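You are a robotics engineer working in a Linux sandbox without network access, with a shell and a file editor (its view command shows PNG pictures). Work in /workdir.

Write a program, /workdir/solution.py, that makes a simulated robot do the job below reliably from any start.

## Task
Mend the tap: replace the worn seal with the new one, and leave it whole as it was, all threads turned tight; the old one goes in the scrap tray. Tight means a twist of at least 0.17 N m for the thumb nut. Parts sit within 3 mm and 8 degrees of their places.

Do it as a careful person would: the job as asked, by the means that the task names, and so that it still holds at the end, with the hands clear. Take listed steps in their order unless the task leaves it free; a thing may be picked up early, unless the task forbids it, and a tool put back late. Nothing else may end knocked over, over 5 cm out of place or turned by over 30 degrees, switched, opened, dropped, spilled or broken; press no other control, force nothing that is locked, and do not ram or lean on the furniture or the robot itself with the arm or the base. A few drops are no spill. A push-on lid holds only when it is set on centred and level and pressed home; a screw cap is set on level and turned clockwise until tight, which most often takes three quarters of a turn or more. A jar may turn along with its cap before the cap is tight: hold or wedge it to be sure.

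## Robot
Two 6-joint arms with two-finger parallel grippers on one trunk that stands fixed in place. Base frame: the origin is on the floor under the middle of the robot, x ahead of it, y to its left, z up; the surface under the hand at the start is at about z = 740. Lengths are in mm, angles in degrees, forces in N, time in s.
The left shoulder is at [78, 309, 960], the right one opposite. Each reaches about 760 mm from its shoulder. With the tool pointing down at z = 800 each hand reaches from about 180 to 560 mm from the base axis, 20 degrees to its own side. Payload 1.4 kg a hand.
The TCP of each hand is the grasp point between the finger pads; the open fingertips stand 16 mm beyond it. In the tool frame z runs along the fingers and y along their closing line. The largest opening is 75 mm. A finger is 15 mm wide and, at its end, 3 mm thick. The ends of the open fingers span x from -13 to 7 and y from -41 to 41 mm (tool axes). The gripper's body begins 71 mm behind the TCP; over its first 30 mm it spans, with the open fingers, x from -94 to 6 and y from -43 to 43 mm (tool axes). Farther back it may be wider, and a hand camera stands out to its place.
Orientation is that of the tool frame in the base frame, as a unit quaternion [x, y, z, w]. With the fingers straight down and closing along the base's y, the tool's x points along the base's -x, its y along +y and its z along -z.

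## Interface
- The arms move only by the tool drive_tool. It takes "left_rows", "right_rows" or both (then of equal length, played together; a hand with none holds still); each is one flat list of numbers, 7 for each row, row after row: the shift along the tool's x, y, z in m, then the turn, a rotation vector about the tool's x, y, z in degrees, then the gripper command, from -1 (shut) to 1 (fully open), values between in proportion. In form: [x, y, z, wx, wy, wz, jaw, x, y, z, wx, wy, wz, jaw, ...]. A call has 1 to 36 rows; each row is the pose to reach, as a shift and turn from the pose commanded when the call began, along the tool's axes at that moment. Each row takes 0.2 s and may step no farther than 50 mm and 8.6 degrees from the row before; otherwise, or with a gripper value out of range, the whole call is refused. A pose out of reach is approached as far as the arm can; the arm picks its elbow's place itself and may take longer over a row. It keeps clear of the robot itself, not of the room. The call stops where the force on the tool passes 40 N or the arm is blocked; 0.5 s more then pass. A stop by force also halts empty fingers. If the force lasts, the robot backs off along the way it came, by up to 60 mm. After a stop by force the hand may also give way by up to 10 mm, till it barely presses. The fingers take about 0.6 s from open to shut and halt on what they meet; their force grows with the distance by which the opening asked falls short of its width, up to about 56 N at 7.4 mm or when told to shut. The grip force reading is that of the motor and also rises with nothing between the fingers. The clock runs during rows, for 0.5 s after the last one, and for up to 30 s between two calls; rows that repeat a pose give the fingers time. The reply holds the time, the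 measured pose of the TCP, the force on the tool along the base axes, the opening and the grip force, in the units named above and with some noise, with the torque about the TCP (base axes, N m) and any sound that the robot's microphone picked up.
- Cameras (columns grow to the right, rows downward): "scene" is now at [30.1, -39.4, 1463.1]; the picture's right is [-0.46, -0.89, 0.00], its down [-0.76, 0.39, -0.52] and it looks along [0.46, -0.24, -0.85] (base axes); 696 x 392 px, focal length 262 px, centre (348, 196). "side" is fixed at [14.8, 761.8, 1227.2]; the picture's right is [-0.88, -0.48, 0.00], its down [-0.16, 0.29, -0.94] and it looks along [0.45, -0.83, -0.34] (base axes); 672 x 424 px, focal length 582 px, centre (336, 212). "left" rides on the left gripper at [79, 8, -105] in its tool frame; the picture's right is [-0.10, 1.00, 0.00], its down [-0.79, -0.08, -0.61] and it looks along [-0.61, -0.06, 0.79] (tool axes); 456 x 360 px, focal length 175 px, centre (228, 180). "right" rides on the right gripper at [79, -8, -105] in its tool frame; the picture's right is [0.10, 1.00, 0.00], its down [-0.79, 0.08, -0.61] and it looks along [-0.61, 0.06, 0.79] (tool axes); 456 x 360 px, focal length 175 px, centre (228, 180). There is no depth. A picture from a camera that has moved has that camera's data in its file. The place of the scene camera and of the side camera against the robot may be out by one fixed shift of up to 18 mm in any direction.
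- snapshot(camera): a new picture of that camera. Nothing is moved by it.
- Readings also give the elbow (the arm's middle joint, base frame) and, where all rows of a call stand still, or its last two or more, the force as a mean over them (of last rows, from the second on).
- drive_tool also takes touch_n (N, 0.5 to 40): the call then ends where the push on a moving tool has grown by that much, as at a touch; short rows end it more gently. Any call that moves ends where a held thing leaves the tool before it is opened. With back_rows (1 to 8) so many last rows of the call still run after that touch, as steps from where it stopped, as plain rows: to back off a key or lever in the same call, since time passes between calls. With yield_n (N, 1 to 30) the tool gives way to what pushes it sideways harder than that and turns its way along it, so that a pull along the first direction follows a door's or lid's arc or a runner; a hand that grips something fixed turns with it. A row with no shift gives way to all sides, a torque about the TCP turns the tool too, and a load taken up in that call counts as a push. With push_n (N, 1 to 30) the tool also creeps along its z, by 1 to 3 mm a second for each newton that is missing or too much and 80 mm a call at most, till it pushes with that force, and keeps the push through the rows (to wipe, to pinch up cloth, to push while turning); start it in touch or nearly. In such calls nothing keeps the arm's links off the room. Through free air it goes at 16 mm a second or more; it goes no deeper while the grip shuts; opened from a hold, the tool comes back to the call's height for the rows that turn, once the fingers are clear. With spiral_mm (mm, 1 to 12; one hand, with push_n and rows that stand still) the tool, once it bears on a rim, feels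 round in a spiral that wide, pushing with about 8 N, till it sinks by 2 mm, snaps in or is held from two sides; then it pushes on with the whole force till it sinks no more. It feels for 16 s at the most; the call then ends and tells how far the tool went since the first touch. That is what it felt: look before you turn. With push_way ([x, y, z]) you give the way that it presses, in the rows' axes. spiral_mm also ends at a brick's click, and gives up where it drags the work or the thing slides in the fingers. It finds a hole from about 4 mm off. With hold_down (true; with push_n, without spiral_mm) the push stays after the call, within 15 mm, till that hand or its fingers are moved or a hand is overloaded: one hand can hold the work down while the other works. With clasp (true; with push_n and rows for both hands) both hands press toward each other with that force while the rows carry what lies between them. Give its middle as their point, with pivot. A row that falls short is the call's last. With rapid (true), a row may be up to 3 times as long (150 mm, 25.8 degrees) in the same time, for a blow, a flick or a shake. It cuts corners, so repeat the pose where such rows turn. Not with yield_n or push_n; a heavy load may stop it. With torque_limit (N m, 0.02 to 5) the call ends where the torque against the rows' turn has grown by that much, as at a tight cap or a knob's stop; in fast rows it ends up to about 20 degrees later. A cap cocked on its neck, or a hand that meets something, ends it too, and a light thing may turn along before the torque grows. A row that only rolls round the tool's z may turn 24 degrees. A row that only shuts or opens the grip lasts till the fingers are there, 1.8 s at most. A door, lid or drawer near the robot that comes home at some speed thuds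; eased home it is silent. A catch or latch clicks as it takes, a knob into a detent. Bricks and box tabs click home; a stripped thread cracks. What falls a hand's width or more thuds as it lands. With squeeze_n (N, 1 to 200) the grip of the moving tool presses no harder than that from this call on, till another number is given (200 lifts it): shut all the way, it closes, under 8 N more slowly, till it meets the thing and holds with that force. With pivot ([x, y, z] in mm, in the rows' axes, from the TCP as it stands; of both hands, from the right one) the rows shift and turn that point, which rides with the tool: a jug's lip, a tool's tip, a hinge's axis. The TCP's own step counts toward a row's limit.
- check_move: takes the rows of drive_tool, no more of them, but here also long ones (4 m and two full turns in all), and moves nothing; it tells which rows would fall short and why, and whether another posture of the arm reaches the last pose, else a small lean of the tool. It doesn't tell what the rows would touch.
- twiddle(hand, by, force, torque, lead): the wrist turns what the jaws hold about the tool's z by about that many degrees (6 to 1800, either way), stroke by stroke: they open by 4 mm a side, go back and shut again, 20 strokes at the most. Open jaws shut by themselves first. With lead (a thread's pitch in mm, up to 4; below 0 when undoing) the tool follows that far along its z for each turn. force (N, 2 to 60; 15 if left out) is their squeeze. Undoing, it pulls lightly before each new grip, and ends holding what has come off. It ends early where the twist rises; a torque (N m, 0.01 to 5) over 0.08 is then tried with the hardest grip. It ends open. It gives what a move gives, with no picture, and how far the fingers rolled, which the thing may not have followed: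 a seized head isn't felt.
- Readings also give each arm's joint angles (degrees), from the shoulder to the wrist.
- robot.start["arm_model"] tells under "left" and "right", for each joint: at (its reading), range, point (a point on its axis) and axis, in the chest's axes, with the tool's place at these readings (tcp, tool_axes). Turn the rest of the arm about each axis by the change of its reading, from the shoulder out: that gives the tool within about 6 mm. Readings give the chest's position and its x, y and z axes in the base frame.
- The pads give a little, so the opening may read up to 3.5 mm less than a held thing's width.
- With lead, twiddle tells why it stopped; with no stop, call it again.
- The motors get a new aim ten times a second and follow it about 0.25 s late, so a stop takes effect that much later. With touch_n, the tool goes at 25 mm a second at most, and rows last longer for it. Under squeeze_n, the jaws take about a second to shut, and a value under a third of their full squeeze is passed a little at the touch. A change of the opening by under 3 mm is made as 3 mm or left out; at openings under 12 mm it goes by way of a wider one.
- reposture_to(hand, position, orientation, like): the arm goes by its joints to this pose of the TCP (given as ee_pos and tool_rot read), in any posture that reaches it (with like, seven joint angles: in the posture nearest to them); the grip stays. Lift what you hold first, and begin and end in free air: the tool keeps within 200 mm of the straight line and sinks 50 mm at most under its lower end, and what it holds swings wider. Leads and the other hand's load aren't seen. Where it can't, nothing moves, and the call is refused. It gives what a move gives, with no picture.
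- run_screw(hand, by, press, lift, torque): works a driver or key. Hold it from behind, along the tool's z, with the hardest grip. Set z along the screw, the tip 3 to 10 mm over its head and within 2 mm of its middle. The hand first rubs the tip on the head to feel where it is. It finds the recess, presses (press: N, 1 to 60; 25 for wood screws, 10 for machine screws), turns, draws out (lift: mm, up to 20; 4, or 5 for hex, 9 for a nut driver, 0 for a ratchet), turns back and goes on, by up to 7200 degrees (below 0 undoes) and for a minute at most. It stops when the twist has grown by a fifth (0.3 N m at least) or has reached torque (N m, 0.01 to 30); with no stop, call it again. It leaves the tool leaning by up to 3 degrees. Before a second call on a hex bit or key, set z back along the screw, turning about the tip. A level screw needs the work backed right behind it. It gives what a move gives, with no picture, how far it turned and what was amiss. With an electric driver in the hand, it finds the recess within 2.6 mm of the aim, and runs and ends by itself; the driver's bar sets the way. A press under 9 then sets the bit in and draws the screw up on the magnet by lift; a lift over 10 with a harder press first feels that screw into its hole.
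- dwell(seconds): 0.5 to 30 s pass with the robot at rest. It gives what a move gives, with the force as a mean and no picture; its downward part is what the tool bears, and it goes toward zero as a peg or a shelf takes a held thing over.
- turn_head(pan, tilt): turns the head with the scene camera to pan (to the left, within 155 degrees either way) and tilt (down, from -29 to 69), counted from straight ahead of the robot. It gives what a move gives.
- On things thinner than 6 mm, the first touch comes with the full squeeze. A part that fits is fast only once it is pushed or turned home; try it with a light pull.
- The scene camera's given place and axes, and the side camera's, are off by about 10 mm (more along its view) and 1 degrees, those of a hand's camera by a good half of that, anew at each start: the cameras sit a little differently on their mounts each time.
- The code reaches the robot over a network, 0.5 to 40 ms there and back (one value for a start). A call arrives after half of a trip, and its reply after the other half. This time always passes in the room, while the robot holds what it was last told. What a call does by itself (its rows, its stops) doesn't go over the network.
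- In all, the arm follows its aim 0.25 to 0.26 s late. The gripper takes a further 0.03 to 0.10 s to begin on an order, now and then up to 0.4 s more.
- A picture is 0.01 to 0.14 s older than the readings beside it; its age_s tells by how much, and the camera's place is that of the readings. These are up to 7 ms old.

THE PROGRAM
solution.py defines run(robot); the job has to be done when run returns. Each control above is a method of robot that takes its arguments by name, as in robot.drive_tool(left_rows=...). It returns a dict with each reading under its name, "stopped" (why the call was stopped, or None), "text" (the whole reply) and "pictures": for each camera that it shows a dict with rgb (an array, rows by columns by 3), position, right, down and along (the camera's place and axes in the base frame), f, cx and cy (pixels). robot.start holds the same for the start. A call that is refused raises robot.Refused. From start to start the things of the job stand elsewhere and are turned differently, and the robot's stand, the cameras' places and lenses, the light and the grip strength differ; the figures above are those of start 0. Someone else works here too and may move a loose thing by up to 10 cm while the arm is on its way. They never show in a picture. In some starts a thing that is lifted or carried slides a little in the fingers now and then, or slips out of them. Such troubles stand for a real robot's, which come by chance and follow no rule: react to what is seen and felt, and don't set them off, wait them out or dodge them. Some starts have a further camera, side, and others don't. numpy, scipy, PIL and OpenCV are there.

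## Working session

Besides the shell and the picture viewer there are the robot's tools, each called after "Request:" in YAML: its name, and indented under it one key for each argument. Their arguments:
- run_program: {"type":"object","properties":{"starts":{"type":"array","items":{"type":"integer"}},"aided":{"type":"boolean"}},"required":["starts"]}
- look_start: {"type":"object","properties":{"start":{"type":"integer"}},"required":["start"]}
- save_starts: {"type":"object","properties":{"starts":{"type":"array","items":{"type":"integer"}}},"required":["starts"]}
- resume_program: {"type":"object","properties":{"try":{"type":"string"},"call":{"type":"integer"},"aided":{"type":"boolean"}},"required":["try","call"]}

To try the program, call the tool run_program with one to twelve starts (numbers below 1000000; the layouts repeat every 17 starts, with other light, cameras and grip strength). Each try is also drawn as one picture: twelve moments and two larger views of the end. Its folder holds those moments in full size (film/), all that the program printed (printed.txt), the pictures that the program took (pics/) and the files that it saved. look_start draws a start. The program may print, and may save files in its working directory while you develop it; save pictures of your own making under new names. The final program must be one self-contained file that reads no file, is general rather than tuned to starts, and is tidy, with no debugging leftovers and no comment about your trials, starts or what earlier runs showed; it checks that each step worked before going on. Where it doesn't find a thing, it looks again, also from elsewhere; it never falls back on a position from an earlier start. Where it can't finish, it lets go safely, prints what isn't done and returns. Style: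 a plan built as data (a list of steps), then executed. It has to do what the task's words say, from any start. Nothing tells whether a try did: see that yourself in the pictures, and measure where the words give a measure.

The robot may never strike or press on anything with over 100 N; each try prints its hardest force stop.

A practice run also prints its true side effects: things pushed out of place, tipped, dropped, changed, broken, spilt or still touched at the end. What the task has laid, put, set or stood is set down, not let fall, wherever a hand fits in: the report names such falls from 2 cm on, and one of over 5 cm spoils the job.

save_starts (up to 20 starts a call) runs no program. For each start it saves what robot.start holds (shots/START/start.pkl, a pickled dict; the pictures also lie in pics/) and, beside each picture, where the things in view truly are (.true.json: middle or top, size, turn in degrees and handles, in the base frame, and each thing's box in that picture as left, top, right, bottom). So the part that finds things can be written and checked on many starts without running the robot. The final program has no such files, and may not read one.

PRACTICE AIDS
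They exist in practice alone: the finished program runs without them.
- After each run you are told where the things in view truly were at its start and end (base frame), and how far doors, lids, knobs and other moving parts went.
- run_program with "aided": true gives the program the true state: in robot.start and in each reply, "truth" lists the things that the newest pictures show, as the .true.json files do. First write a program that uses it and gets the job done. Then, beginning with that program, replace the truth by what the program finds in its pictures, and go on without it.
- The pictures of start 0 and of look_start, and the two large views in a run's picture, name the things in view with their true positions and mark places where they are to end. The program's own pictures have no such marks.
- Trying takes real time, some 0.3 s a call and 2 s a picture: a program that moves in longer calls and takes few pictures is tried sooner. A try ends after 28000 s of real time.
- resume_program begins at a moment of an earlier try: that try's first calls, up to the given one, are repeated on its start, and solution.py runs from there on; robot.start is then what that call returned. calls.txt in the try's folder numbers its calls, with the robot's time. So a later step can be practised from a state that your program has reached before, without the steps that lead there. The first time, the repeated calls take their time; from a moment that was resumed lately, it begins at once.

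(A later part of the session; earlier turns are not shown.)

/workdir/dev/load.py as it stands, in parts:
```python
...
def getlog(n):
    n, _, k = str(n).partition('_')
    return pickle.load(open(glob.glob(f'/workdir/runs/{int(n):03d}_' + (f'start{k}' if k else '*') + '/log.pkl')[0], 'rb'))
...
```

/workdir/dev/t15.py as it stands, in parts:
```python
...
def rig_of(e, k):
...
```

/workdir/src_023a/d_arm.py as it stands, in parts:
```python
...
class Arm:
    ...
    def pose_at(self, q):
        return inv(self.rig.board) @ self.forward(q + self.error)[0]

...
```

View /workdir/pics/m1.png

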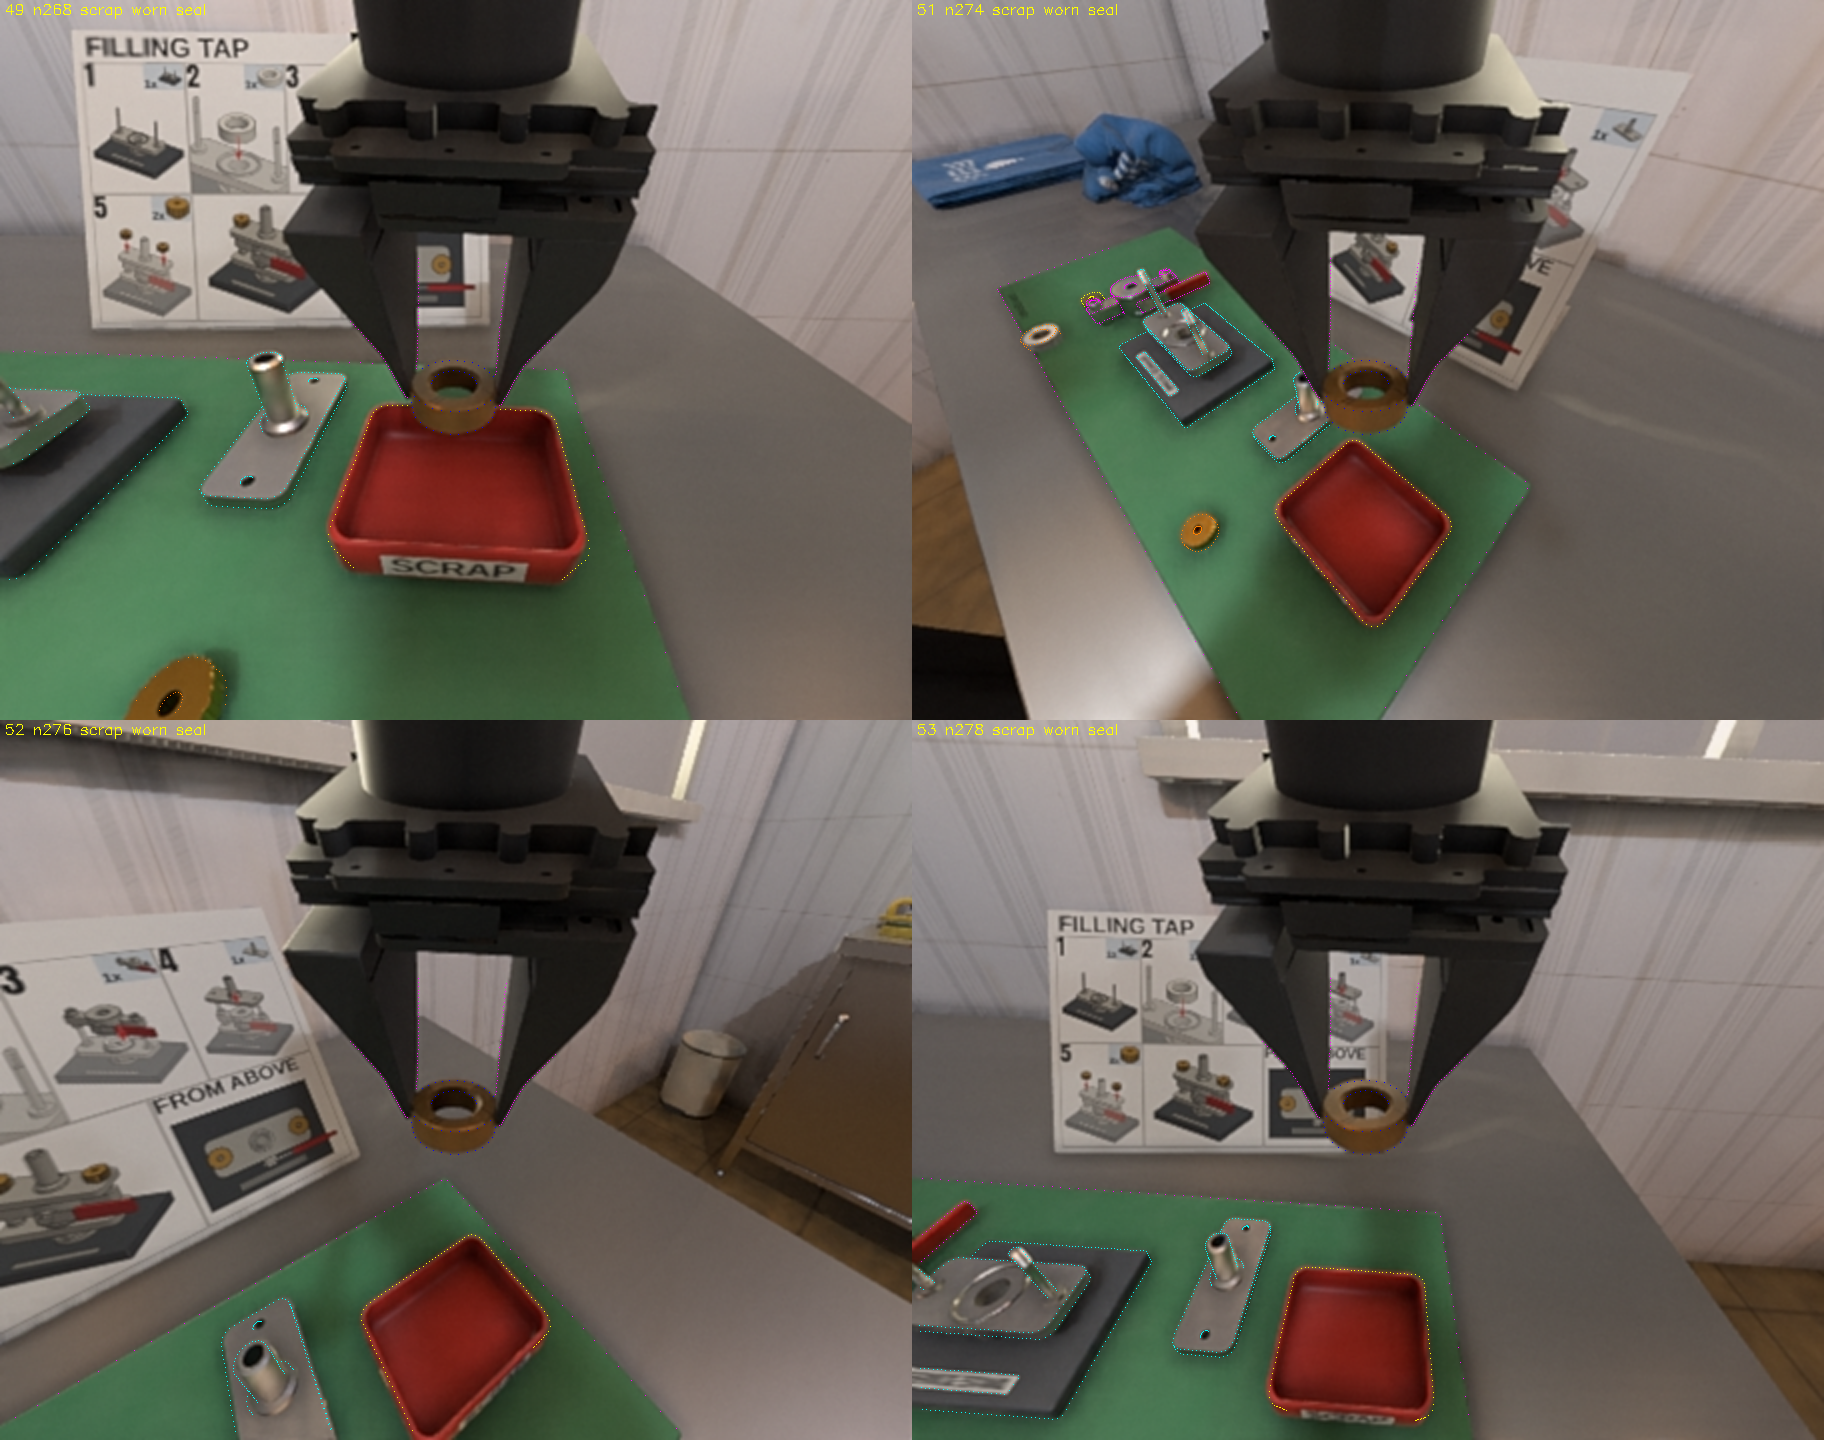

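View /workdir/pics/m.png

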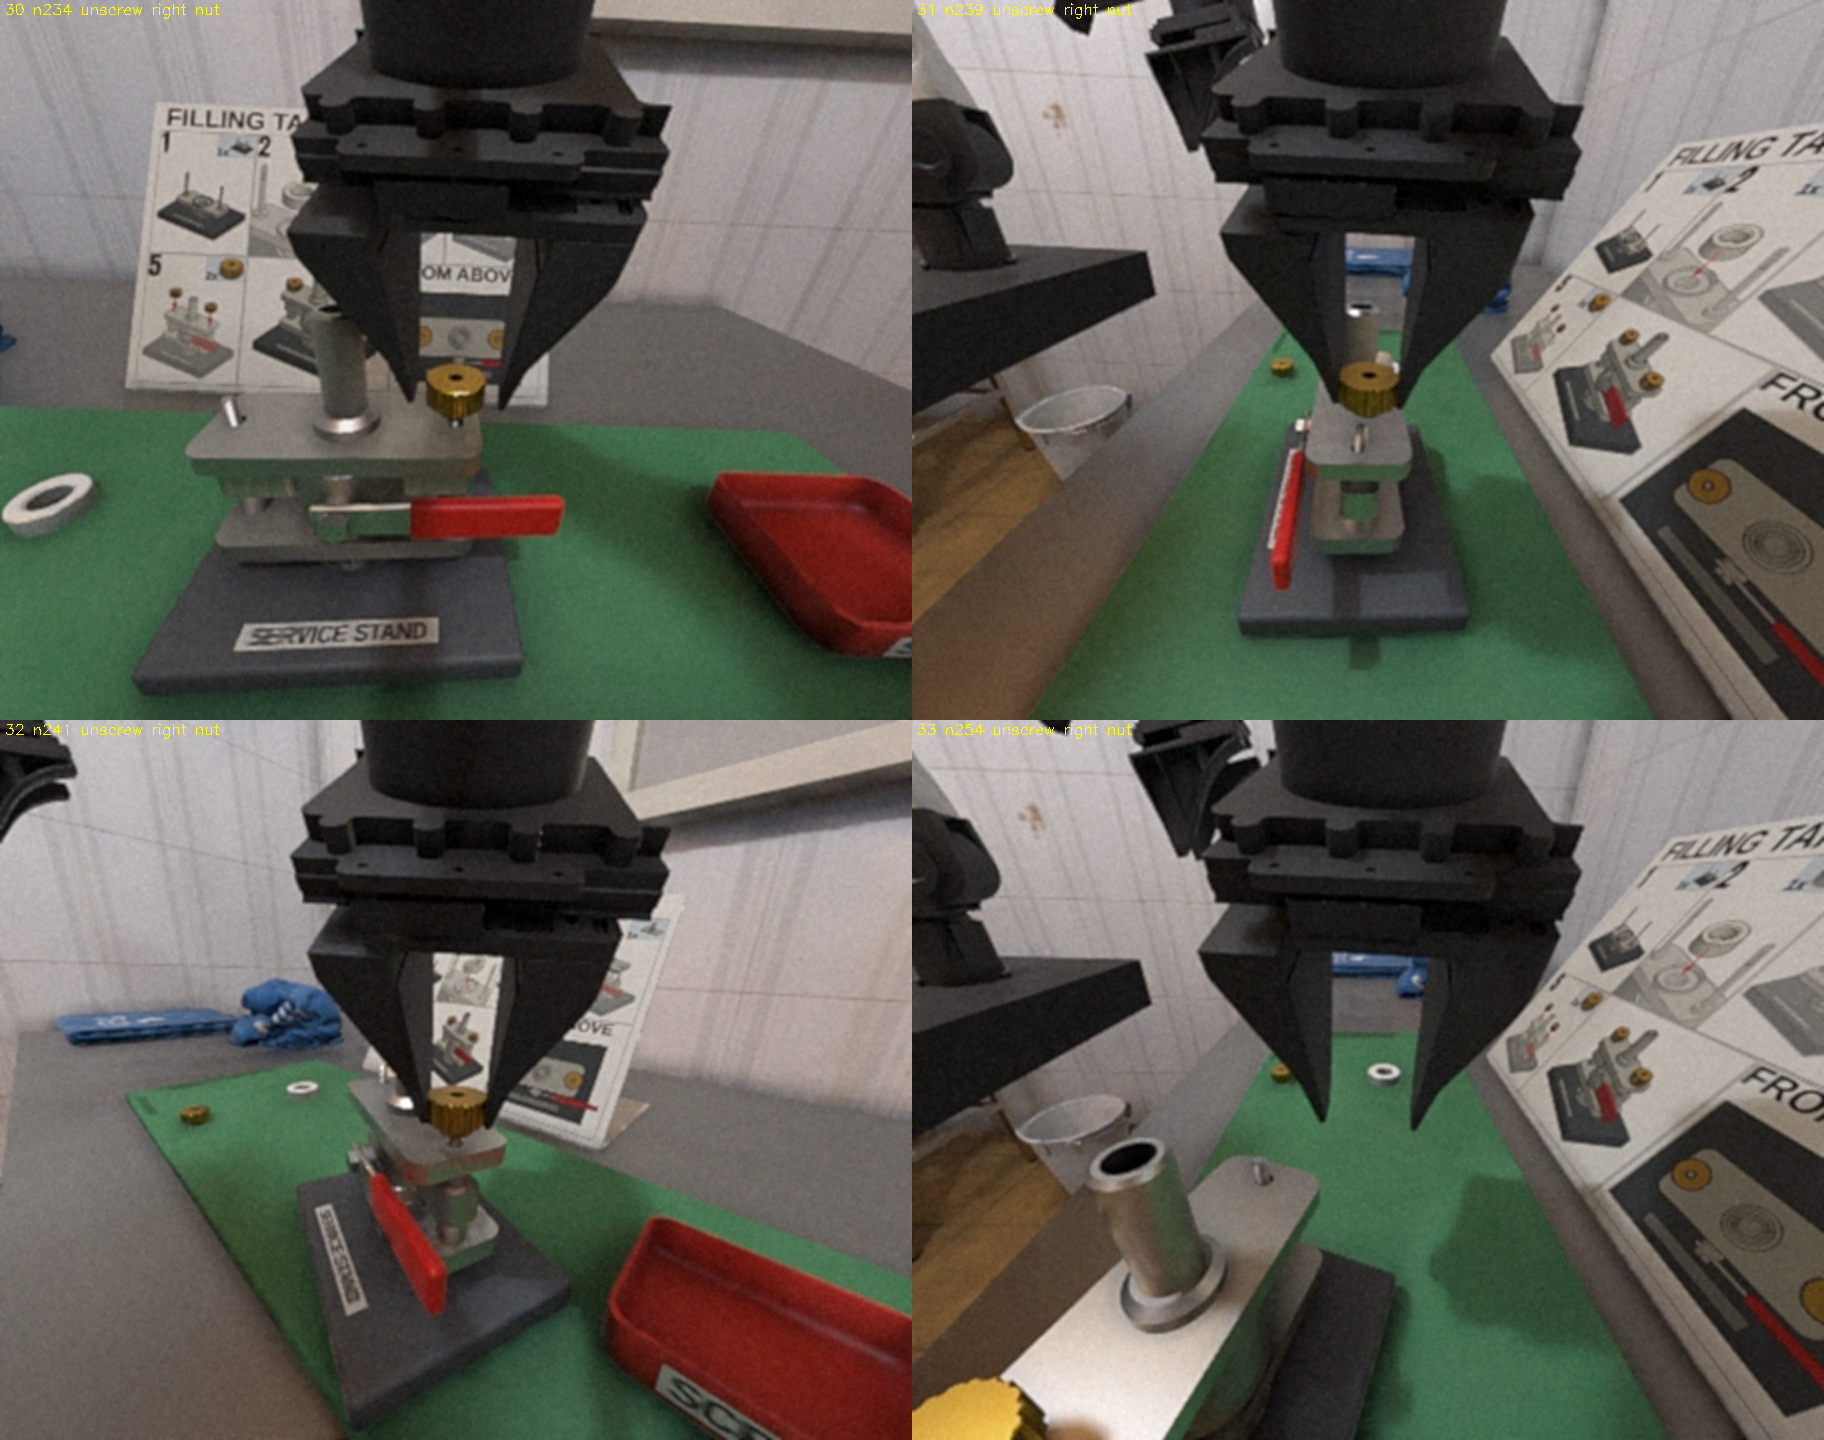

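```bash
cd /workdir/dev && cat raw.py && cat > r3.py <<'E'
from t15 import *
run, side, a, b = sys.argv[1], sys.argv[2], int(sys.argv[3]), int(sys.argv[4])
raw = pickle.load(open(f'/workdir/runs/{int(run.split("_")[0]):03d}_start{run.split("_")[1]}/raw.pkl', 'rb'))
log = getlog(run); prev = None
for r in raw:
    if r['side'][0] != side: continue
    if a <= r['n'] <= b:
        print(r['n'], 'way', r['way'].astype(int), 'dq', (r['q'] - prev['q']).round(1), 'cmd-q', (r['cmds'][-1] - r['q']).round(2), 'sag', r['trail'][:3, 0].round(2), 'fr', r['trail'][:4, 1].round(2), 'give', r['trail'][1, 2].round(1), 'p', r['pose'][:3, 3].round(1))
        if len(sys.argv) > 5:
            e = [e for e in log if e['n'] <= r['n']][-1]; m = rig_of(e, int(run[3:])); arm = m.left if side == 'l' else m.right
            for c in r['cmds']: print('      ', (c - prev['q']).round(2), arm.pose_at(c)[:3, 3].round(1))
    prev = r
E
python3 r3.py 23_55 r 238 240 1; python3 r3.py 23_55 r 109 237 | cut -c1-210 | awk 'NR%2==0' | head -70
```

```text
from load import *
n, _, k = sys.argv[1].partition('_'); side = sys.argv[2]; a, b = int(sys.argv[3]), int(sys.argv[4])
R = pickle.load(open(glob.glob(f'/workdir/runs/{int(n):03d}_start{k}*/raw.pkl')[0], 'rb'))
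for r in R:
    if r['side'][0] == side and a <= r['n'] <= b:
        print(r['n'], 'q', r['q'].round(1), 'cmd-q', (r['cmds'][-1] - r['q']).round(2), 'way', r['way'].astype(int), *(['sag', r['trail'][:, 0].round(2), 'fr', r['trail'][:, 1].round(2)] if len(sys.argv) > 5 else []))
238 way [-1  1 -1  1 -1 -1] dq [-0.   1.2 -5.4  4.1 -0.1 -0.2] cmd-q [-0.48  0.24  1.04 -0.61 -0.46 -0.49] sag [-0.07 -0.02 -0.04] fr [0.46 1.36 0.76 0.65] give 1.0 p [  1.8 -43.8 125.8]
       [-0.53  1.28 -1.96  1.94 -0.55 -0.68] [ -1.9 -43.7 108.3]
       [-0.53  1.33 -3.11  3.06 -0.55 -0.68] [ -1.9 -43.7 112.9]
       [-0.53  1.42 -4.35  3.87 -0.55 -0.68] [ -0.8 -42.9 117.9]
       [-0.53  1.42 -4.35  3.53 -0.55 -0.68] [  0.4 -42.  118.2]
       [-0.53  1.42 -4.35  3.53 -0.55 -0.68] [  0.4 -42.  118.2]
240 way [-1  1  1 -1  1  1] dq [ -1.8 -40.4  73.9 -48.9  18.2  45.2] cmd-q [-1.9   2.87  3.03  2.16  1.57  0.7 ] sag [-0.07 -0.02 -0.04] fr [0.46 1.36 0.76 0.65] give 1.0 p [ -70.7 -151.2  111.1]
       [ -0.81  -8.68  13.66 -12.49   2.86   7.65] [ 14.1 -50.5 143.1]
       [ -1.08 -14.    23.43 -17.3    4.44  11.93] [  2.7 -65.1 141. ]
       [ -1.35 -18.52  31.52 -21.44   6.1   16.16] [ -7.6 -78.9 139.3]
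       [ -1.63 -22.53  38.5  -24.99   7.83  20.32] [-17.3 -92.3 137.7]
       [ -1.9  -26.19  44.71 -28.06   9.61  24.43] [ -26.8 -105.5  136.3]
       [ -2.18 -29.6   50.32 -30.68  11.45  28.49] [ -36.2 -118.5  134.9]
       [ -2.46 -32.8   55.45 -32.91  13.32  32.5 ] [ -45.4 -131.5  133.5]
       [ -2.75 -35.85  60.17 -34.78  15.22  36.47] [ -54.6 -144.4  132.2]
       [ -3.06 -38.77  64.53 -36.3   17.13  40.41] [ -63.8 -157.2  130.9]
       [ -3.39 -41.59  68.59 -37.49  19.04  44.31] [ -72.9 -170.   129.6]
       [ -3.73 -44.31  72.37 -38.15  20.38  47.03] [ -83.3 -182.6  128. ]
       [ -3.73 -44.31  72.37 -37.83  19.81  45.86] [ -85.  -182.6  127.5]
       [ -3.73 -39.89  74.83 -44.95  19.81  45.86] [ -79.3 -178.8   95.4]
       [ -3.73 -37.57  76.96 -48.06  19.81  45.86] [ -84.5 -182.2   73.7]
       [ -3.73 -37.57  76.96 -46.73  19.81  45.86] [ -89.2 -185.3   71.9]
       [ -3.73 -37.57  76.96 -46.73  19.81  45.86] [ -89.2 -185.3   71.9]
113 way [ 1 -1  1 -1  1  1] dq [ 1.  -0.8  2.5 -2.3  0.4  0.8] cmd-q [ 0.58 -2.11  1.07 -1.15  0.93  0.87] sag [ 0.12 -0.05 -0.19] fr [0.51 1.35 0.82 0.63] give 1.0 p [ -3.2 -46.4 125.7]
115 way [ 0 -1  1 -1 -1 -1] dq [ 0.  -0.9  6.2 -6.1 -0.1  0. ] cmd-q [ 0.05 -1.75  0.32 -0.37 -0.84 -0.33] sag [ 0.1  -0.42  0.02] fr [0.51 1.55 0.96 0.7 ] give 1.0 p [ -0.3 -47.1 107.1]
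119 way [-1  0  0  0 -1 -1] dq [-0.7 -0.1 -0.5  0.5 -1.  -1.8] cmd-q [-0.49  0.11 -0.16 -0.17 -0.84 -0.91] sag [ 0.11  0.19 -0.6 ] fr [0.51 1.58 1.04 0.72] give 1.0 p [ -0.9 -46.1 108.6]
121 way [-1  1 -1  1 -1 -1] dq [ -5.6   0.6  -1.1   0.7 -37.  -89.4] cmd-q [-0.55  1.25 -0.63 -0.25 -1.01 -0.14] sag [ 0.07  0.11 -0.6 ] fr [0.53 1.58 1.04 0.72] give 1.0 p [ -3.7 -42.3 105. ]
123 way [-1  1 -1  1 -1 -1] dq [ -5.7  -0.1   0.5  -0.6 -37.2 -90.5] cmd-q [-0.7   1.39 -1.04 -0.12 -1.06 -0.3 ] sag [-0.02  0.11 -0.6 ] fr [0.53 1.58 1.04 0.72] give 1.0 p [ -3.9 -42.5 104.5]
125 way [-1  1 -1  1 -1 -1] dq [ -5.8   0.    0.1  -0.3 -37.6 -90.4] cmd-q [-0.71  1.21  0.14 -0.72 -0.84 -0.37] sag [-0.1   0.11 -0.1 ] fr [0.53 1.58 1.03 0.72] give 1.0 p [ -3.3 -41.8 106.4]
127 way [ 0  0 -1  1  0  1] dq [ 0.   0.  -1.5  1.1  0.   1.4] cmd-q [ 0.05 -0.83  0.43 -0.09  0.06  0.55] sag [ 0.05 -0.83  0.7 ] fr [0.53 1.57 1.03 0.72] give 1.0 p [  2.4 -44.2 111.5]
129 way [-1  1 -1  1 -1 -1] dq [ -5.5  -1.3   3.2  -3.  -37.5 -91.1] cmd-q [-0.57  0.56  0.23 -0.64 -0.73 -0.47] sag [ 0.05 -0.83  1.06] fr [0.53 1.57 1.04 0.72] give 1.0 p [ -4.1 -42.  104.5]
131 way [-1  1 -1  1 -1 -1] dq [ -5.9  -0.5   1.4  -1.2 -38.1 -90. ] cmd-q [-0.64  1.12 -0.52  0.34 -0.55 -0.56] sag [-0.06 -0.83  1.07] fr [0.53 1.57 1.04 0.72] give 1.0 p [ -3.9 -41.2 106.6]
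133 way [-1  1 -1  1 -1 -1] dq [ -5.8   0.    0.2  -0.6 -37.5 -89.8] cmd-q [-0.63  1.5  -1.15  0.5  -0.81 -0.75] sag [-0.09 -0.38  0.3 ] fr [0.53 1.57 1.05 0.72] give 1.0 p [ -4.  -42.8 106.5]
135 way [-1  1 -1  1 -1 -1] dq [ -6.   -1.    2.3  -2.  -37.7 -90.4] cmd-q [-0.77  1.13 -0.53 -0.02 -0.97 -0.7 ] sag [-0.25 -0.8   1.06] fr [0.53 1.57 1.05 0.72] give 1.0 p [ -3.8 -43.1 106.6]
138 way [ 0  0  0 -1 -1 -1] dq [ 0.  -0.1  0.6 -1.  -0.7 -1.2] cmd-q [-0.09 -0.01 -0.49  0.04 -0.52 -0.52] sag [-0.09 -0.01  0.14] fr [0.53 1.57 1.05 0.72] give 1.0 p [ -1.1 -45.8 106.4]
140 way [ 0 -1  0  0  1  1] dq [ 0.  -0.4 -0.   0.2  0.   0.2] cmd-q [-0.09 -1.91  0.15  0.13  0.73  0.89] sag [-0.09 -0.13  0.14] fr [0.53 1.61 1.05 0.63] give 1.0 p [ -1.5 -46.3 110.2]
142 way [ 0  0 -1  0 -1 -1] dq [ 0.   0.   0.  -0.1 -0.1 -1.6] cmd-q [-0.09 -0.23 -1.5   0.43 -0.66 -0.76] sag [-0.09 -0.23  0.14] fr [0.53 1.55 1.05 0.63] give 1.0 p [ -1.9 -47.7 105.1]
144 way [-1  1 -1  1 -1 -1] dq [ -5.7   0.2  -0.4   0.  -37.3 -88.4] cmd-q [-0.65  1.69 -1.21  0.5  -0.55 -0.95] sag [-0.09 -0.23 -0.27] fr [0.53 1.55 1.05 0.61] give 1.0 p [ -3.5 -41.1 110.2]
146 way [ 1  0  0  0 -1 -1] dq [ 0.4  0.  -0.6  0.5 -0.1 -0.5] cmd-q [ 0.58 -0.24  0.16  0.   -0.67 -0.72] sag [ 0.21 -0.23 -0.45] fr [0.53 1.55 1.05 0.62] give 1.0 p [ -0.9 -44.9 112.1]
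148 way [ 0 -1  0  0  1  1] dq [ 0.  -0.3 -0.3  0.6  0.1  0.5] cmd-q [ 0.13 -2.23 -0.12 -0.07  0.71  0.8 ] sag [ 0.13 -0.62 -0.45] fr [0.53 1.54 1.05 0.62] give 1.0 p [ -1.2 -46.2 111. ]
151 way [ 0  0 -1 -1  0 -1] dq [ 0.   0.  -0.6 -0.6  0.  -0.7] cmd-q [ 0.13 -0.56 -1.34 -0.06  0.07 -0.73] sag [ 0.13 -0.56 -0.45] fr [0.53 1.53 1.05 0.62] give 1.0 p [  0.1 -45.  109.6]
153 way [ 1  1 -1  1  1  1] dq [ 5.9 -0.2 -1.1  1.5 38.  90.3] cmd-q [ 0.44  1.16 -0.2   0.12  0.58  0.5 ] sag [ 0.13 -0.56 -0.38] fr [0.53 1.53 1.05 0.61] give 1.0 p [  0.3 -49.6 113.3]
155 way [0 1 0 0 1 1] dq [0.  0.7 0.  0.  0.6 1.2] cmd-q [-0.07  1.14  0.38 -0.25  0.54  0.65] sag [-0.07 -0.27  0.4 ] fr [0.53 1.54 1.05 0.59] give 1.0 p [ -0.9 -46.4 106.2]
158 way [ 0  1  0  0  0 -1] dq [ 0.  -0.   1.4 -0.4  0.  -0.3] cmd-q [-0.07  1.6  -1.02  0.22  0.08 -0.73] sag [-0.07 -0.36  0.4 ] fr [0.53 1.52 1.05 0.59] give 1.0 p [ -3.4 -48.1 104.4]
160 way [ 0  0 -1  0  0 -1] dq [ 0.  -0.1  0.  -0.7  0.  -1.1] cmd-q [-0.07 -0.16 -2.51  0.47  0.08 -0.48] sag [-0.07 -0.23 -0.48] fr [0.53 1.53 1.05 0.59] give 1.0 p [ -0.1 -45.7 105.8]
162 way [ 0  0  1  0  0 -1] dq [ 0.   0.   1.9 -0.1  0.  -0.6] cmd-q [-0.07 -0.23 -0.73  0.08  0.08 -0.76] sag [-0.07 -0.23 -1.13] fr [0.53 1.53 1.05 0.6 ] give 1.0 p [ -1.6 -46.9 105.4]
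164 way [ 0  1 -1  1  0  1] dq [  0.    3.8 -19.5  15.6   0.    0.3] cmd-q [ 0.12  1.69 -1.38  0.83  0.04  0.43] sag [ 0.12 -0.05 -0.19] fr [0.51 1.35 0.82 0.63] give 1.0 p [  0.  -44.6 170.4]
167 way [ 1  0  1 -1  0  1] dq [ 1.   0.1  0.4 -1.   0.   0.7] cmd-q [ 0.31 -0.2   1.66 -1.41  0.06  0.64] sag [ 0.17 -0.18  0.03] fr [0.51 1.36 0.82 0.63] give 1.0 p [ -2.5 -42.7 134.9]
169 way [-1 -1  1 -1  0  1] dq [-0.  -1.1  7.8 -6.9  0.   0.5] cmd-q [-0.54 -1.35  0.26 -0.57  0.12  0.52] sag [-0.02  0.05  0.36] fr [0.46 1.36 0.9  0.68] give 1.0 p [ -2.6 -46.2 105.6]
172 way [ 0 -1  0  0  0 -1] dq [ 0.  -0.6 -0.   0.   0.  -0.5] cmd-q [-0.02 -1.78  0.37 -0.42  0.06 -0.54] sag [-0.02 -0.21  0.36] fr [0.46 1.37 0.9  0.68] give 1.0 p [ -0.7 -45.6 111. ]
174 way [ 0 -1  0  0  0  0] dq [ 0.  -0.7 -0.   0.   0.  -0. ] cmd-q [-0.02 -1.63  0.4  -0.46  0.06  0.03] sag [-0.02 -0.35  0.36] fr [0.46 1.35 0.9  0.68] give 1.0 p [ -0.6 -45.5 111.6]
176 way [0 1 0 0 0 0] dq [0.  0.4 0.  0.  0.  0. ] cmd-q [-0.02  1.31  0.36 -0.42  0.06  0.03] sag [-0.02 -0.18  0.36] fr [0.46 1.35 0.9  0.68] give 1.0 p [ -1.4 -46.1 107.4]
179 way [ 0 -1  0  0  0 -1] dq [ 0.  -0.2 -0.2  0.1  0.1 -0.6] cmd-q [-0.04 -1.88  0.61 -0.52 -0.11 -0.79] sag [-0.04 -0.32  0.43] fr [0.46 1.35 0.9  0.68] give 1.0 p [ -0.3 -45.3 109.6]
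181 way [ 1  1 -1  1  1  1] dq [ 5.7 -0.1 -0.1  0.6 37.6 89.8] cmd-q [ 0.44  1.64 -1.41  0.91  0.55  0.68] sag [-0.04 -0.32  0.43] fr [0.46 1.35 0.9  0.68] give 1.0 p [  1.  -52.1 109. ]
183 way [ 1  1 -1  1  1  1] dq [ 5.7  0.2 -0.9  1.1 37.7 89.9] cmd-q [ 0.41  1.22 -0.28  0.1   0.46  0.65] sag [-0.03  0.08 -0.43] fr [0.46 1.35 0.9  0.68] give 1.0 p [  2.1 -50.9 111.2]
185 way [ 1  1 -1  1  1  1] dq [ 5.7 -0.   0.5  0.7 38.  90.1] cmd-q [ 0.44  2.41 -2.8   1.4   0.49  0.55] sag [-0.05  0.08  0.38] fr [0.46 1.35 0.9  0.68] give 1.0 p [ -1.  -53.8 106.4]
187 way [-1  1 -1  1 -1 -1] dq [ -5.6   1.6  -2.8   1.5 -37.4 -90.5] cmd-q [-0.63  1.29  0.45 -0.85 -1.16 -0.25] sag [-0.03  0.86 -0.54] fr [0.46 1.35 0.9  0.68] give 1.0 p [ -3.5 -41.6 106.7]
189 way [ 0  0 -1  1  1  1] dq [ 0.  -0.1 -1.4  1.3  0.   1.2] cmd-q [-0.03  0.86 -0.66  0.35  0.72  0.81] sag [-0.03  0.86 -0.22] fr [0.46 1.35 0.9  0.68] give 1.0 p [ -1.5 -45.7 111.9]
191 way [ 1  1 -1  1  1  1] dq [ 5.8  1.5 -1.9  1.9 37.5 89.6] cmd-q [ 0.38  1.34  0.01 -0.33  0.74  0.76] sag [-0.03  0.86 -0.02] fr [0.46 1.35 0.9  0.68] give 1.0 p [ -0.4 -51.6 105. ]
193 way [ 0  0 -1  0  0 -1] dq [ 0.   0.   0.1 -0.5  0.  -0.6] cmd-q [-0.07 -0.05 -0.88 -0.36  0.22 -0.75] sag [-0.07 -0.05  0.7 ] fr [0.46 1.35 0.9  0.68] give 1.0 p [ -0.7 -45.6 107. ]
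196 way [ 0 -1  0  0 -1 -1] dq [ 0.  -0.1 -0.   0.1  0.  -0.4] cmd-q [-0.07 -2.06  0.15 -0.84 -0.49 -0.91] sag [-0.07 -0.25  0.15] fr [0.46 1.35 0.9  0.68] give 1.0 p [ -0.2 -45.6 107.6]
198 way [-1  1 -1  1 -1 -1] dq [ -5.8  -0.5   1.3  -1.5 -37.9 -89.4] cmd-q [-0.63  0.88 -0.85 -0.26 -0.65 -0.69] sag [-0.07 -0.58  0.15] fr [0.46 1.36 0.9  0.68] give 1.0 p [ -3.4 -40.2 107.8]
200 way [ 0  0  1  0 -1 -1] dq [ 0.  -0.   0.7  0.2 -0.2 -0.7] cmd-q [ 0.07 -0.22  1.05 -0.45 -0.86 -0.69] sag [ 0.07 -0.21  0.12] fr [0.46 1.36 0.9  0.68] give 1.0 p [  0.1 -46.9 110.7]
202 way [ 1  1 -1  1  1  1] dq [ 5.8  0.3 -1.4  1.6 37.4 89.7] cmd-q [ 0.5   1.25 -0.31 -0.02  0.72  0.78] sag [ 0.07 -0.21  0.13] fr [0.46 1.36 0.9  0.68] give 1.0 p [  0.4 -50.1 111.9]
205 way [ 0  0 -1  1  0 -1] dq [ 0.   0.  -0.1  0.1  0.  -0.2] cmd-q [ 0.04 -0.21 -1.3   0.41  0.17 -0.69] sag [ 0.04 -0.21  0.49] fr [0.46 1.36 0.9  0.68] give 1.0 p [ -2.1 -46.4 106.5]
207 way [ 0  0  1  0  0 -1] dq [ 0.  -0.   1.9 -0.4  0.   0. ] cmd-q [ 0.04 -0.18 -0.27 -0.03  0.17 -1.01] sag [ 0.04 -0.21  0.03] fr [0.46 1.36 0.9  0.68] give 1.0 p [ -2.4 -46.9 104.8]
209 way [-1  1 -1  1 -1 -1] dq [ -5.7  -0.5   1.2  -1.3 -37.7 -89.6] cmd-q [-0.62  1.29 -0.88 -0.06 -0.85 -0.75] sag [ 0.04 -0.21 -0.33] fr [0.46 1.36 0.82 0.68] give 1.0 p [ -3.3 -39.8 110.2]
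211 way [0 0 1 0 0 0] dq [0.  0.  0.2 0.1 0.  0. ] cmd-q [ 0.03 -0.3   1.08 -0.46  0.11 -0.09] sag [ 0.03 -0.3   0.09] fr [0.46 1.36 0.81 0.68] give 1.0 p [  0.3 -44.8 111.9]
213 way [ 1  1 -1  1  1  1] dq [ 5.8 -0.1 -0.8  1.3 37.6 90.1] cmd-q [ 0.4   1.35 -0.42 -0.    0.69  0.48] sag [ 0.03 -0.3   0.09] fr [0.46 1.36 0.81 0.68] give 1.0 p [  1.  -50.1 113.8]
215 way [-1  1 -1  1 -1 -1] dq [ -5.8  -0.3   1.   -1.2 -37.8 -90.6] cmd-q [-0.58  1.02 -0.26 -0.46 -0.53 -0.47] sag [-0.06 -0.33  0.33] fr [0.46 1.36 0.81 0.68] give 1.0 p [ -3.3 -40.8 109.2]
217 way [ 0  0  0  0 -1 -1] dq [ 0.   0.3 -0.6  0.5 -0.9 -1.4] cmd-q [ 0.03 -0.35  0.36 -0.34 -0.53 -0.59] sag [ 0.03 -0.08 -0.27] fr [0.46 1.36 0.81 0.68] give 1.0 p [  0.3 -44.7 111.6]
219 way [ 1  1 -1  1  1  1] dq [ 5.6 -0.  -0.3  1.2 37.4 90.1] cmd-q [ 0.57  1.4  -1.03  0.39  0.78  0.59] sag [ 0.03 -0.08 -0.27] fr [0.46 1.36 0.81 0.68] give 1.0 p [  0.4 -52.2 111.4]
221 way [ 1  1 -1  1  1  1] dq [ 5.8  0.4 -1.1  0.9 37.7 90.2] cmd-q [ 0.51  1.16 -0.36  0.24  0.66  0.62] sag [ 0.1  -0.08 -0.27] fr [0.46 1.36 0.81 0.68] give 1.0 p [  2.6 -49.8 113.3]
223 way [-1  1 -1  1 -1 -1] dq [ 0.   1.5 -3.6  3.  -0.1 -0.9] cmd-q [-0.42 -0.51 -0.46  0.48 -0.41  0.21] sag [ 0.05 -0.34  0.37] fr [0.46 1.36 0.81 0.68] give 1.0 p [ -1.  -45.5 113.8]
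225 way [-1 -1  1  1 -1  1] dq [ 0.  -0.8  1.4 -1.1  0.1  0.5] cmd-q [-0.4  -5.62 -0.64 -0.35 -1.38  1.02] sag [ 0.05 -0.34  0.37] fr [0.46 1.36 0.81 0.68] give 1.0 p [ -0.2 -45.1 116.3]
227 way [ 1  1 -1  1  1  1] dq [ 5.8  1.  -1.9  1.7 37.8 89.9] cmd-q [ 0.5   0.63  0.65 -0.31  0.7   0.73] sag [ 0.05 -0.34  0.37] fr [0.46 1.36 0.81 0.68] give 1.0 p [  2.3 -50.2 112.5]
229 way [-1  1 -1  1 -1 -1] dq [-0.   1.1 -2.8  2.3 -0.1 -0.7] cmd-q [-0.43 -0.7  -0.31  0.56 -0.38  0.1 ] sag [ 0.03 -0.82  1.17] fr [0.46 1.36 0.81 0.68] give 1.0 p [ -0.9 -45.  113.1]
231 way [-1 -1 -1  1 -1  1] dq [ 0.  -0.4  0.4 -0.4  0.1  0.2] cmd-q [-0.42 -6.06 -1.57 -0.85 -1.4   1.21] sag [ 0.03 -0.82  1.17] fr [0.46 1.36 0.81 0.68] give 1.0 p [ -0.2 -44.9 115.8]
233 way [ 1  1 -1  1  1  1] dq [ 5.9  0.2 -1.   1.9 38.  90.1] cmd-q [ 0.39  1.55 -0.84  0.23  0.63  0.42] sag [ 0.03 -0.82  1.17] fr [0.46 1.36 0.81 0.68] give 1.0 p [ -0.3 -51.5 114.1]
236 way [ 0  0 -1  1  1  1] dq [ 0.   0.  -1.2  0.7  0.2  0.6] cmd-q [-0.07 -0.02 -0.81  0.42  0.64  0.84] sag [-0.07 -0.02 -0.04] fr [0.46 1.36 0.76 0.65] give 1.0 p [ -0.2 -44.9 112.4]
```

```bash
cd /workdir && sed -n '205,252p' runs/023_start60/printed.txt | cut -c1-190; echo; sed -n '268,282p' runs/023_start61/printed.txt | cut -c1-170; echo; sed -n '212,232p' runs/023_start58/printed.txt | cut -c1-170
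```

```text
[200 415s]    stroke [-1.2 -3.1 -4.7 -0.9  0.1  0.1] 23.4 53.2 Tz -0.11 z 99.1 yaw 82
[201 416s]    move r [ -1. -49. 122.] miss [  0.3  -0.8 -12.9  -0.3  -0.1   0.5] F [ -6.9  -2.6 -10.6] load 0.4
[202 418s]    move r [ -1. -49. 122.] miss [  0.8  -0.8 -12.2  -0.4   0.1   0.4] F [-16.1  -7.3 -16. ] load 2.5
[203 419s]    move r [ -1. -49. 122.] miss [  1.4  -0.6 -10.8  -0.3  -0.1   0.4] F [ -6.4  -2.5 -15.4] load 5.0
[204 421s]    move r [ -1. -49. 107.] miss [ 0.4 -0.4  1.4  0.2 -0.1 -0.4] F [13.6  8.6  1.4] load 0.0
[205 424s]    back [-2.5 -1.5 -2.1 -0.2  0.3  0. ] 34.4 0.0 Tz 0.1 z 99.2 yaw -8
[206 425s]    settle True 1 from [-2.5 -1.5 -2.1] to [-1.1 -1.2 -0.6 -0.5 -0.   0.4]
[207 428s]    stroke [-0.6 -2.5 -3.4 -0.5  0.3 -0.2] 23.4 52.9 Tz -0.1 z 99.2 yaw 82
[208 429s]    move r [ -0. -49. 123.] miss [ 5.6  2.6  6.7  0.6 -1.1  0. ] F [ 3.3  2.7 -2. ] load 0.4
[209 429s] look#28 r jump [-0.1  1.9  3.4] b1.00/95 s0.90/231 f0.87/136 stand [ 0.1 -0.   0.1]
[209 429s]    right nut [  6.  -41.4 123.4] [ 0.8 -1.3 -0.3] moved [ 0.1 -0.   0. ] score 0.45 true-est [-0.9 -1.5 -3.4] yaw 4 tilt 1
[209 429s]    right nut [  5.5 -42.7 120.7] [ 1.3 -1.3 -0.3] moved [-0.4 -1.3 -2.7] score 0.98 true-est [-0.3 -0.1 -0.7] yaw 4 tilt 1
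   STOPPED 210 stopped in row 7 (right hand): the held thing left the tool; the commanded pose is now the measured one
unscrew the right nut: the right hand was stopped: stopped in row 7 (right hand): the held thing left the tool; the commanded pose is now the measured one
[211 435s]    move r [ -36. -115.  170.] miss [ 0.4  0.2  4.2  0.2 -0.4  0. ] F [ 2.1  0.7 -2.9] load 0.0
[213 438s]    move r [ -35. -114.   78.] miss [ 0.8 -1.1  0.5 -0.1 -0.1  0.1] F [-9.6 -7.3 -0.5] load 0.0
[214 438s] look#29 r jump [1.1 3.2 3.3] b1.00/101 s0.99/261 f0.88/51 r0.38/48 stand [0.2 0.1 0.1]
[214 438s]    right nut [  0.2 -45.9  91.7] [ 0.  -0.   0.1] moved [-0.1  0.  -1.3] score 0.25 true-est [ -26.2 -176.1  -87.7] yaw -18 tilt 90
[214 438s]    right nut [  0.3 -45.9 102.7] [-0.   0.   0.1] moved [-0.   0.   2.7] score 0.41 true-est [ -26.3 -176.1  -98.7] yaw -18 tilt 90
[214 438s]    right nut [   1.5 -246.1    4. ] [ 0.  -0.  -2.5] moved [ 3.5 18.6 -0. ] score 0.3 true-est [-27.5  24.1   0. ] yaw -18 tilt 90
[214 438s] SEARCH find right nut (array([ -35.5, -220.1,   39.7]), 'lean', 90, 'to', 160) 0.53 true-est [ 17.   -4.6 -27.7] yaw -18 tilt 90
[215 444s]    move r [ -35. -220.   77.] miss [ 0.7 -0.4  0.5 -0.1 -0.1 -0.1] F [-10.6  -4.5   0.1] load 0.0
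[216 444s] look#30 r jump [ 2.7 -0.6  2.1] b0.98/64 s0.98/98 f0.00/0 stand [0.2 0.5 0.1]
[216 444s] SEARCH identify right nut (array([ -28.7, -230. ,   27.5]), 'lean', 0, 'to', 0) 0.4 true-est [  2.7   8.  -23.5] yaw -18 tilt 90
[216 444s] SEARCH identify right nut (array([ -31.7, -235.8,   31.7]), 'lean', 39, 'to', 59) 0.62 true-est [  3.2   9.5 -25.9] yaw -18 tilt 90
[216 444s] SEARCH identify right nut (array([ -33.7, -240.8,   39.7]), 'lean', 90, 'to', 69) 0.59 true-est [  4.9  11.3 -27.7] yaw -18 tilt 90
[216 444s] SEARCH identify right nut (array([ -29.1, -233.1,   43.5]), 'lean', 180, 'to', 0) 0.51 true-est [  3.1  11.1 -23.5] yaw -18 tilt 90
[217 450s]    move r [ -35. -220.   77.] miss [-2.1  1.3 -1.  -0.   0.6  0.1] F [ 9.9  5.2 -0.8] load 0.0
[218 450s] look#31 r jump [-1.3  3.6  1.1] b0.76/70 s0.97/149 f0.94/33 stand [0.2 0.4 0.1]
[218 450s] SEARCH identify right nut (array([ -36.4, -221.2,   27.5]), 'lean', 0, 'to', 0) 0.58 true-est [ 10.4  -0.8 -23.5] yaw -18 tilt 90
[218 450s] SEARCH identify right nut (array([ -41.5, -221.5,   31.7]), 'lean', 39, 'to', -20) 0.48 true-est [ 10.8   1.2 -25.9] yaw -18 tilt 90
[218 450s] SEARCH identify right nut (array([ -47.8, -217.5,   39.7]), 'lean', 90, 'to', -19) 0.64 true-est [ 14.2  -1.8 -27.7] yaw -18 tilt 90
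[218 450s] SEARCH identify right nut (array([ -37.7, -224.3,   43.5]), 'lean', 180, 'to', 0) 0.46 true-est [ 11.7   2.3 -23.5] yaw -18 tilt 90
[219 454s]    move r [ -35. -220.   77.] miss [ 1.  -0.2  1.5  0.2 -0.2 -0.1] F [-7.3 -3.5 -0.9] load 0.0
[220 454s] look#32 r jump [ 0.4 -2.6 -0.3] b0.92/89 s0.95/222 f0.91/97 stand [0.3 0.5 0.1]
[220 454s] SEARCH identify right nut (array([ -34.2, -229.5,   27.5]), 'lean', 0, 'to', 0) 0.55 true-est [  8.2   7.5 -23.5] yaw -18 tilt 90
[220 454s] SEARCH identify right nut (array([ -42.3, -229. ,   31.7]), 'lean', 39, 'to', -20) 0.54 true-est [ 11.5   8.8 -25.9] yaw -18 tilt 90
[220 454s] SEARCH identify right nut (array([ -33.9, -235.1,   39.7]), 'lean', 90, 'to', 140) 0.57 true-est [ 14.1   7.9 -27.7] yaw -18 tilt 90
[220 454s] SEARCH identify right nut (array([ -34.5, -229.1,   43.5]), 'lean', 180, 'to', 0) 0.49 true-est [  8.5   7.1 -23.5] yaw -18 tilt 90
[220 454s] FOUND right nut [ -33.74 -240.77   39.68] lean 90 None true-est [  4.9  11.3 -27.7] yaw -18 tilt 90
[220 454s] RECOVERED the right hand was stopped: stopped in row 7 (right hand): the held thing left the tool; the commanded pose is now the measured one
[220 454s] RIGHTING right nut 90 ('right', 'tilts', 0, 38, 'goal', array([ -93.64, -174.53,    6.42]), 'lean', 52)
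[221 462s]    move r [ -30. -230.   80.] miss [ 1.4  0.5  1.2  0.2 -0.3  0. ] F [-2.8 -1.9  1.1] load 0.0
[222 462s] look#33 r jump [ 1.2 -1.1  0.2] b0.97/67 s0.59/39 f0.00/0 stand [0.3 0.7 0.1]
[222 462s] SEARCH scan tray (array([  -1.7, -288.7,    0. ]), 'lean', 0, 'to', 0) 0.8 true-est [ 0.7 -0.3  0. ] yaw 6 tilt 0
[222 462s] SEARCH scan right nut (array([-219.4, -279.3,    0. ]), 'lean', 0, 'to', 0) 0.6 true-est [193.4  57.3   4. ] yaw -18 tilt 90
[222 462s]    right nut [ -30.4 -235.    39.7] [-54.2  77.7  54.2] moved [3.3 5.8 0. ] score 0.52 true-est [  1.7   5.5 -27.7] yaw -18 tilt 90
unscrew the right nut: the right nut is not where it was

[249 491s] PLAN body ('left', 'yaw', -90, 'tilt', 20, 'goal', array([  0., 285.,   0.]), 90, 'hand yaw', 0)
[250 493s]    move l [ 58. 163. 126.] miss [ 0.7 -0.1  1.5 -0.1 -0.4  0. ] F [-2.7  1.3 -4. ] load 0.0
[251 498s]    move l [ -5.   0. 112.] miss [-3.1 -0.3 -0.8  0.2  0.4 -0.2] F [ 5.8 -3.1 -1. ] load 0.0
[252 498s] look#40 l jump [ 1.1  2.6 -1.1] b1.00/74 s0.90/315 stand [0.  0.4 0.2]
[252 498s]    body [-0.3  0.6 50.2] [-0.   0.   0.6] moved [-0.3  0.2  0.2] score 0.87 true-est [-0.4 -0.5 -0.2] yaw 1 tilt 0
[253 499s]    move l [-6.  1. 99.] miss [ 2.8 -0.8  1.7 -0.3 -0.8  0.2] F [-4.5  2.6 -3.2] load 0.0
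[254 499s] look#41 l jump [-0.6  0.4  0.6] b0.99/68 s0.90/313 stand [-0.   0.5  0.2]
[254 499s]    body [-0.3  0.8 50.5] [-0.1  0.   0.6] moved [0.  0.2 0.3] score 0.9 true-est [-0.4 -0.8 -0.5] yaw 1 tilt 0
[255 501s]    move l [-6.  1. 72.] miss [ 2.9 -1.7  4.5 -0.3 -0.8  0.1] F [-2.4  0.1  2.8] load 0.0
[256 501s] look#42 l jump [-0.8  0.8  0.6] b0.97/66 s0.89/307 stand [-0.1  0.5  0.2]
[256 501s]    body [-0.3  0.9 50.3] [-0.  -0.   0.8] moved [ 0.1 -0.1 -0.2] score 0.88 true-est [-0.4 -0.8 -0.3] yaw 1 tilt 0
[262 508s]    settle False 6 from [ 1.1 -0.4  5.4] to [ 0.8  0.1  0.9  0.2  0.2 -0. ]
[265 512s]    settle False 3 from [ 1.8 -0.4  4.8] to [-4.3  1.8 -3.7  0.4  1.  -0.6]
take off the body: the fingers do not get round the body
take off the body: the left hand cannot reach its goal

[185 410s] SEARCH scan right nut (array([ -90.5, -180.6,    0. ]), 'lean', 0, 'to', 0) 0.89 true-est [1.5 1.6 0. ] yaw -52 tilt 0
[185 410s]    right nut [ -90.3 -180.5    0. ] [  0.   -0.  -57.5] moved [-0.5 -0.4  0. ] score 0.92 true-est [ 1.3  1.5 -0. ] yaw -52 tilt 0
[185 410s] ===== 3 take_off flange real 945
[185 410s] PLAN flange ('right', 'yaw', 55, 'tilt', 20, 'goal', array([  45., -150.,    0.]), -90, 'hand yaw', -35)
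[186 412s]    move r [ -88. -180.   87.] miss [ 1.8  0.7  1.5  0.2 -0.6  0.1] F [-0.3 -0.3 -3.1] load 0.0
[187 415s]    move r [ -0.   1. 170.] miss [ 0.9  0.5 -1.2 -0.2 -0.   0.1] F [-9.3 -7.2 -3.7] load 0.0
[188 415s] look#29 r jump [-1.7  1.   2.8] b1.00/103 s0.90/230 f0.83/200 stand [-0.3  0.8  0.3]
[188 415s]    flange [-0.4 -0.1 84.7] [ 0.  -0.  -0.1] moved [-0.1 -0.9  0.7] score 0.83 true-est [ 0.4  0.1 -0.7] yaw 0 tilt 0
[189 417s]    move r [ -0.  -0. 157.] miss [-0.7 -0.1 -0.2  0.1  0.1 -0.2] F [5.7 6.1 1.4] load 0.0
[190 417s] look#30 r jump [-0.5  0.5  0.3] b1.00/102 s0.92/225 f0.89/200 stand [-0.3  0.7  0.3]
[190 417s]    flange [-0.5 -0.4 85.2] [-0.  -0.  -0.2] moved [-0.1 -0.3  0.5] score 0.86 true-est [ 0.5  0.4 -1.2] yaw 0 tilt 0
[191 419s]    move r [ -0.  -0. 127.] miss [-0.3 -0.4  0.9  0.1  0.   0. ] F [-0.2  1.2  3.3] load 0.0
[192 419s] look#31 r jump [0.4 0.1 1.1] b1.00/90 s0.92/223 f0.91/196 stand [-0.3  0.7  0.4]
[192 419s]    flange [-0.5 -0.4 85.1] [-0.  -0.1 -0.2] moved [ 0.   0.1 -0.1] score 0.92 true-est [ 0.5  0.4 -1.1] yaw 0 tilt 0
[195 423s]    settle True 3 from [-0.5 -0.8  2.2] to [ 0.8  0.2  0.1 -0.   0.3 -0.2]
[198 426s]    settle False 3 from [1.3 0.6 3.9] to [ 1.6  0.9  4.3  0.3 -0.1 -0.3]
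take off the flange: the fingers do not get round the flange
[199 428s]    move r [  1.   0. 170.] miss [-0.8 -0.7 -0.4 -0.1  0.2 -0. ] F [-0.7  0.5 -4.4] load 0.0
[199 428s] RECOVERED the fingers do not get round the flange
[199 428s] PLAN flange ('right', 'yaw', 55, 'tilt', 20, 'goal', array([  45., -150.,    0.]), -90, 'hand yaw', -34)
[200 429s]    move r [ -0.  -0. 171.] miss [ 0.6 -0.6 -0.8 -0.  -0.  -0.1] F [-2.2 -1.4 -5.5] load 0.0
```

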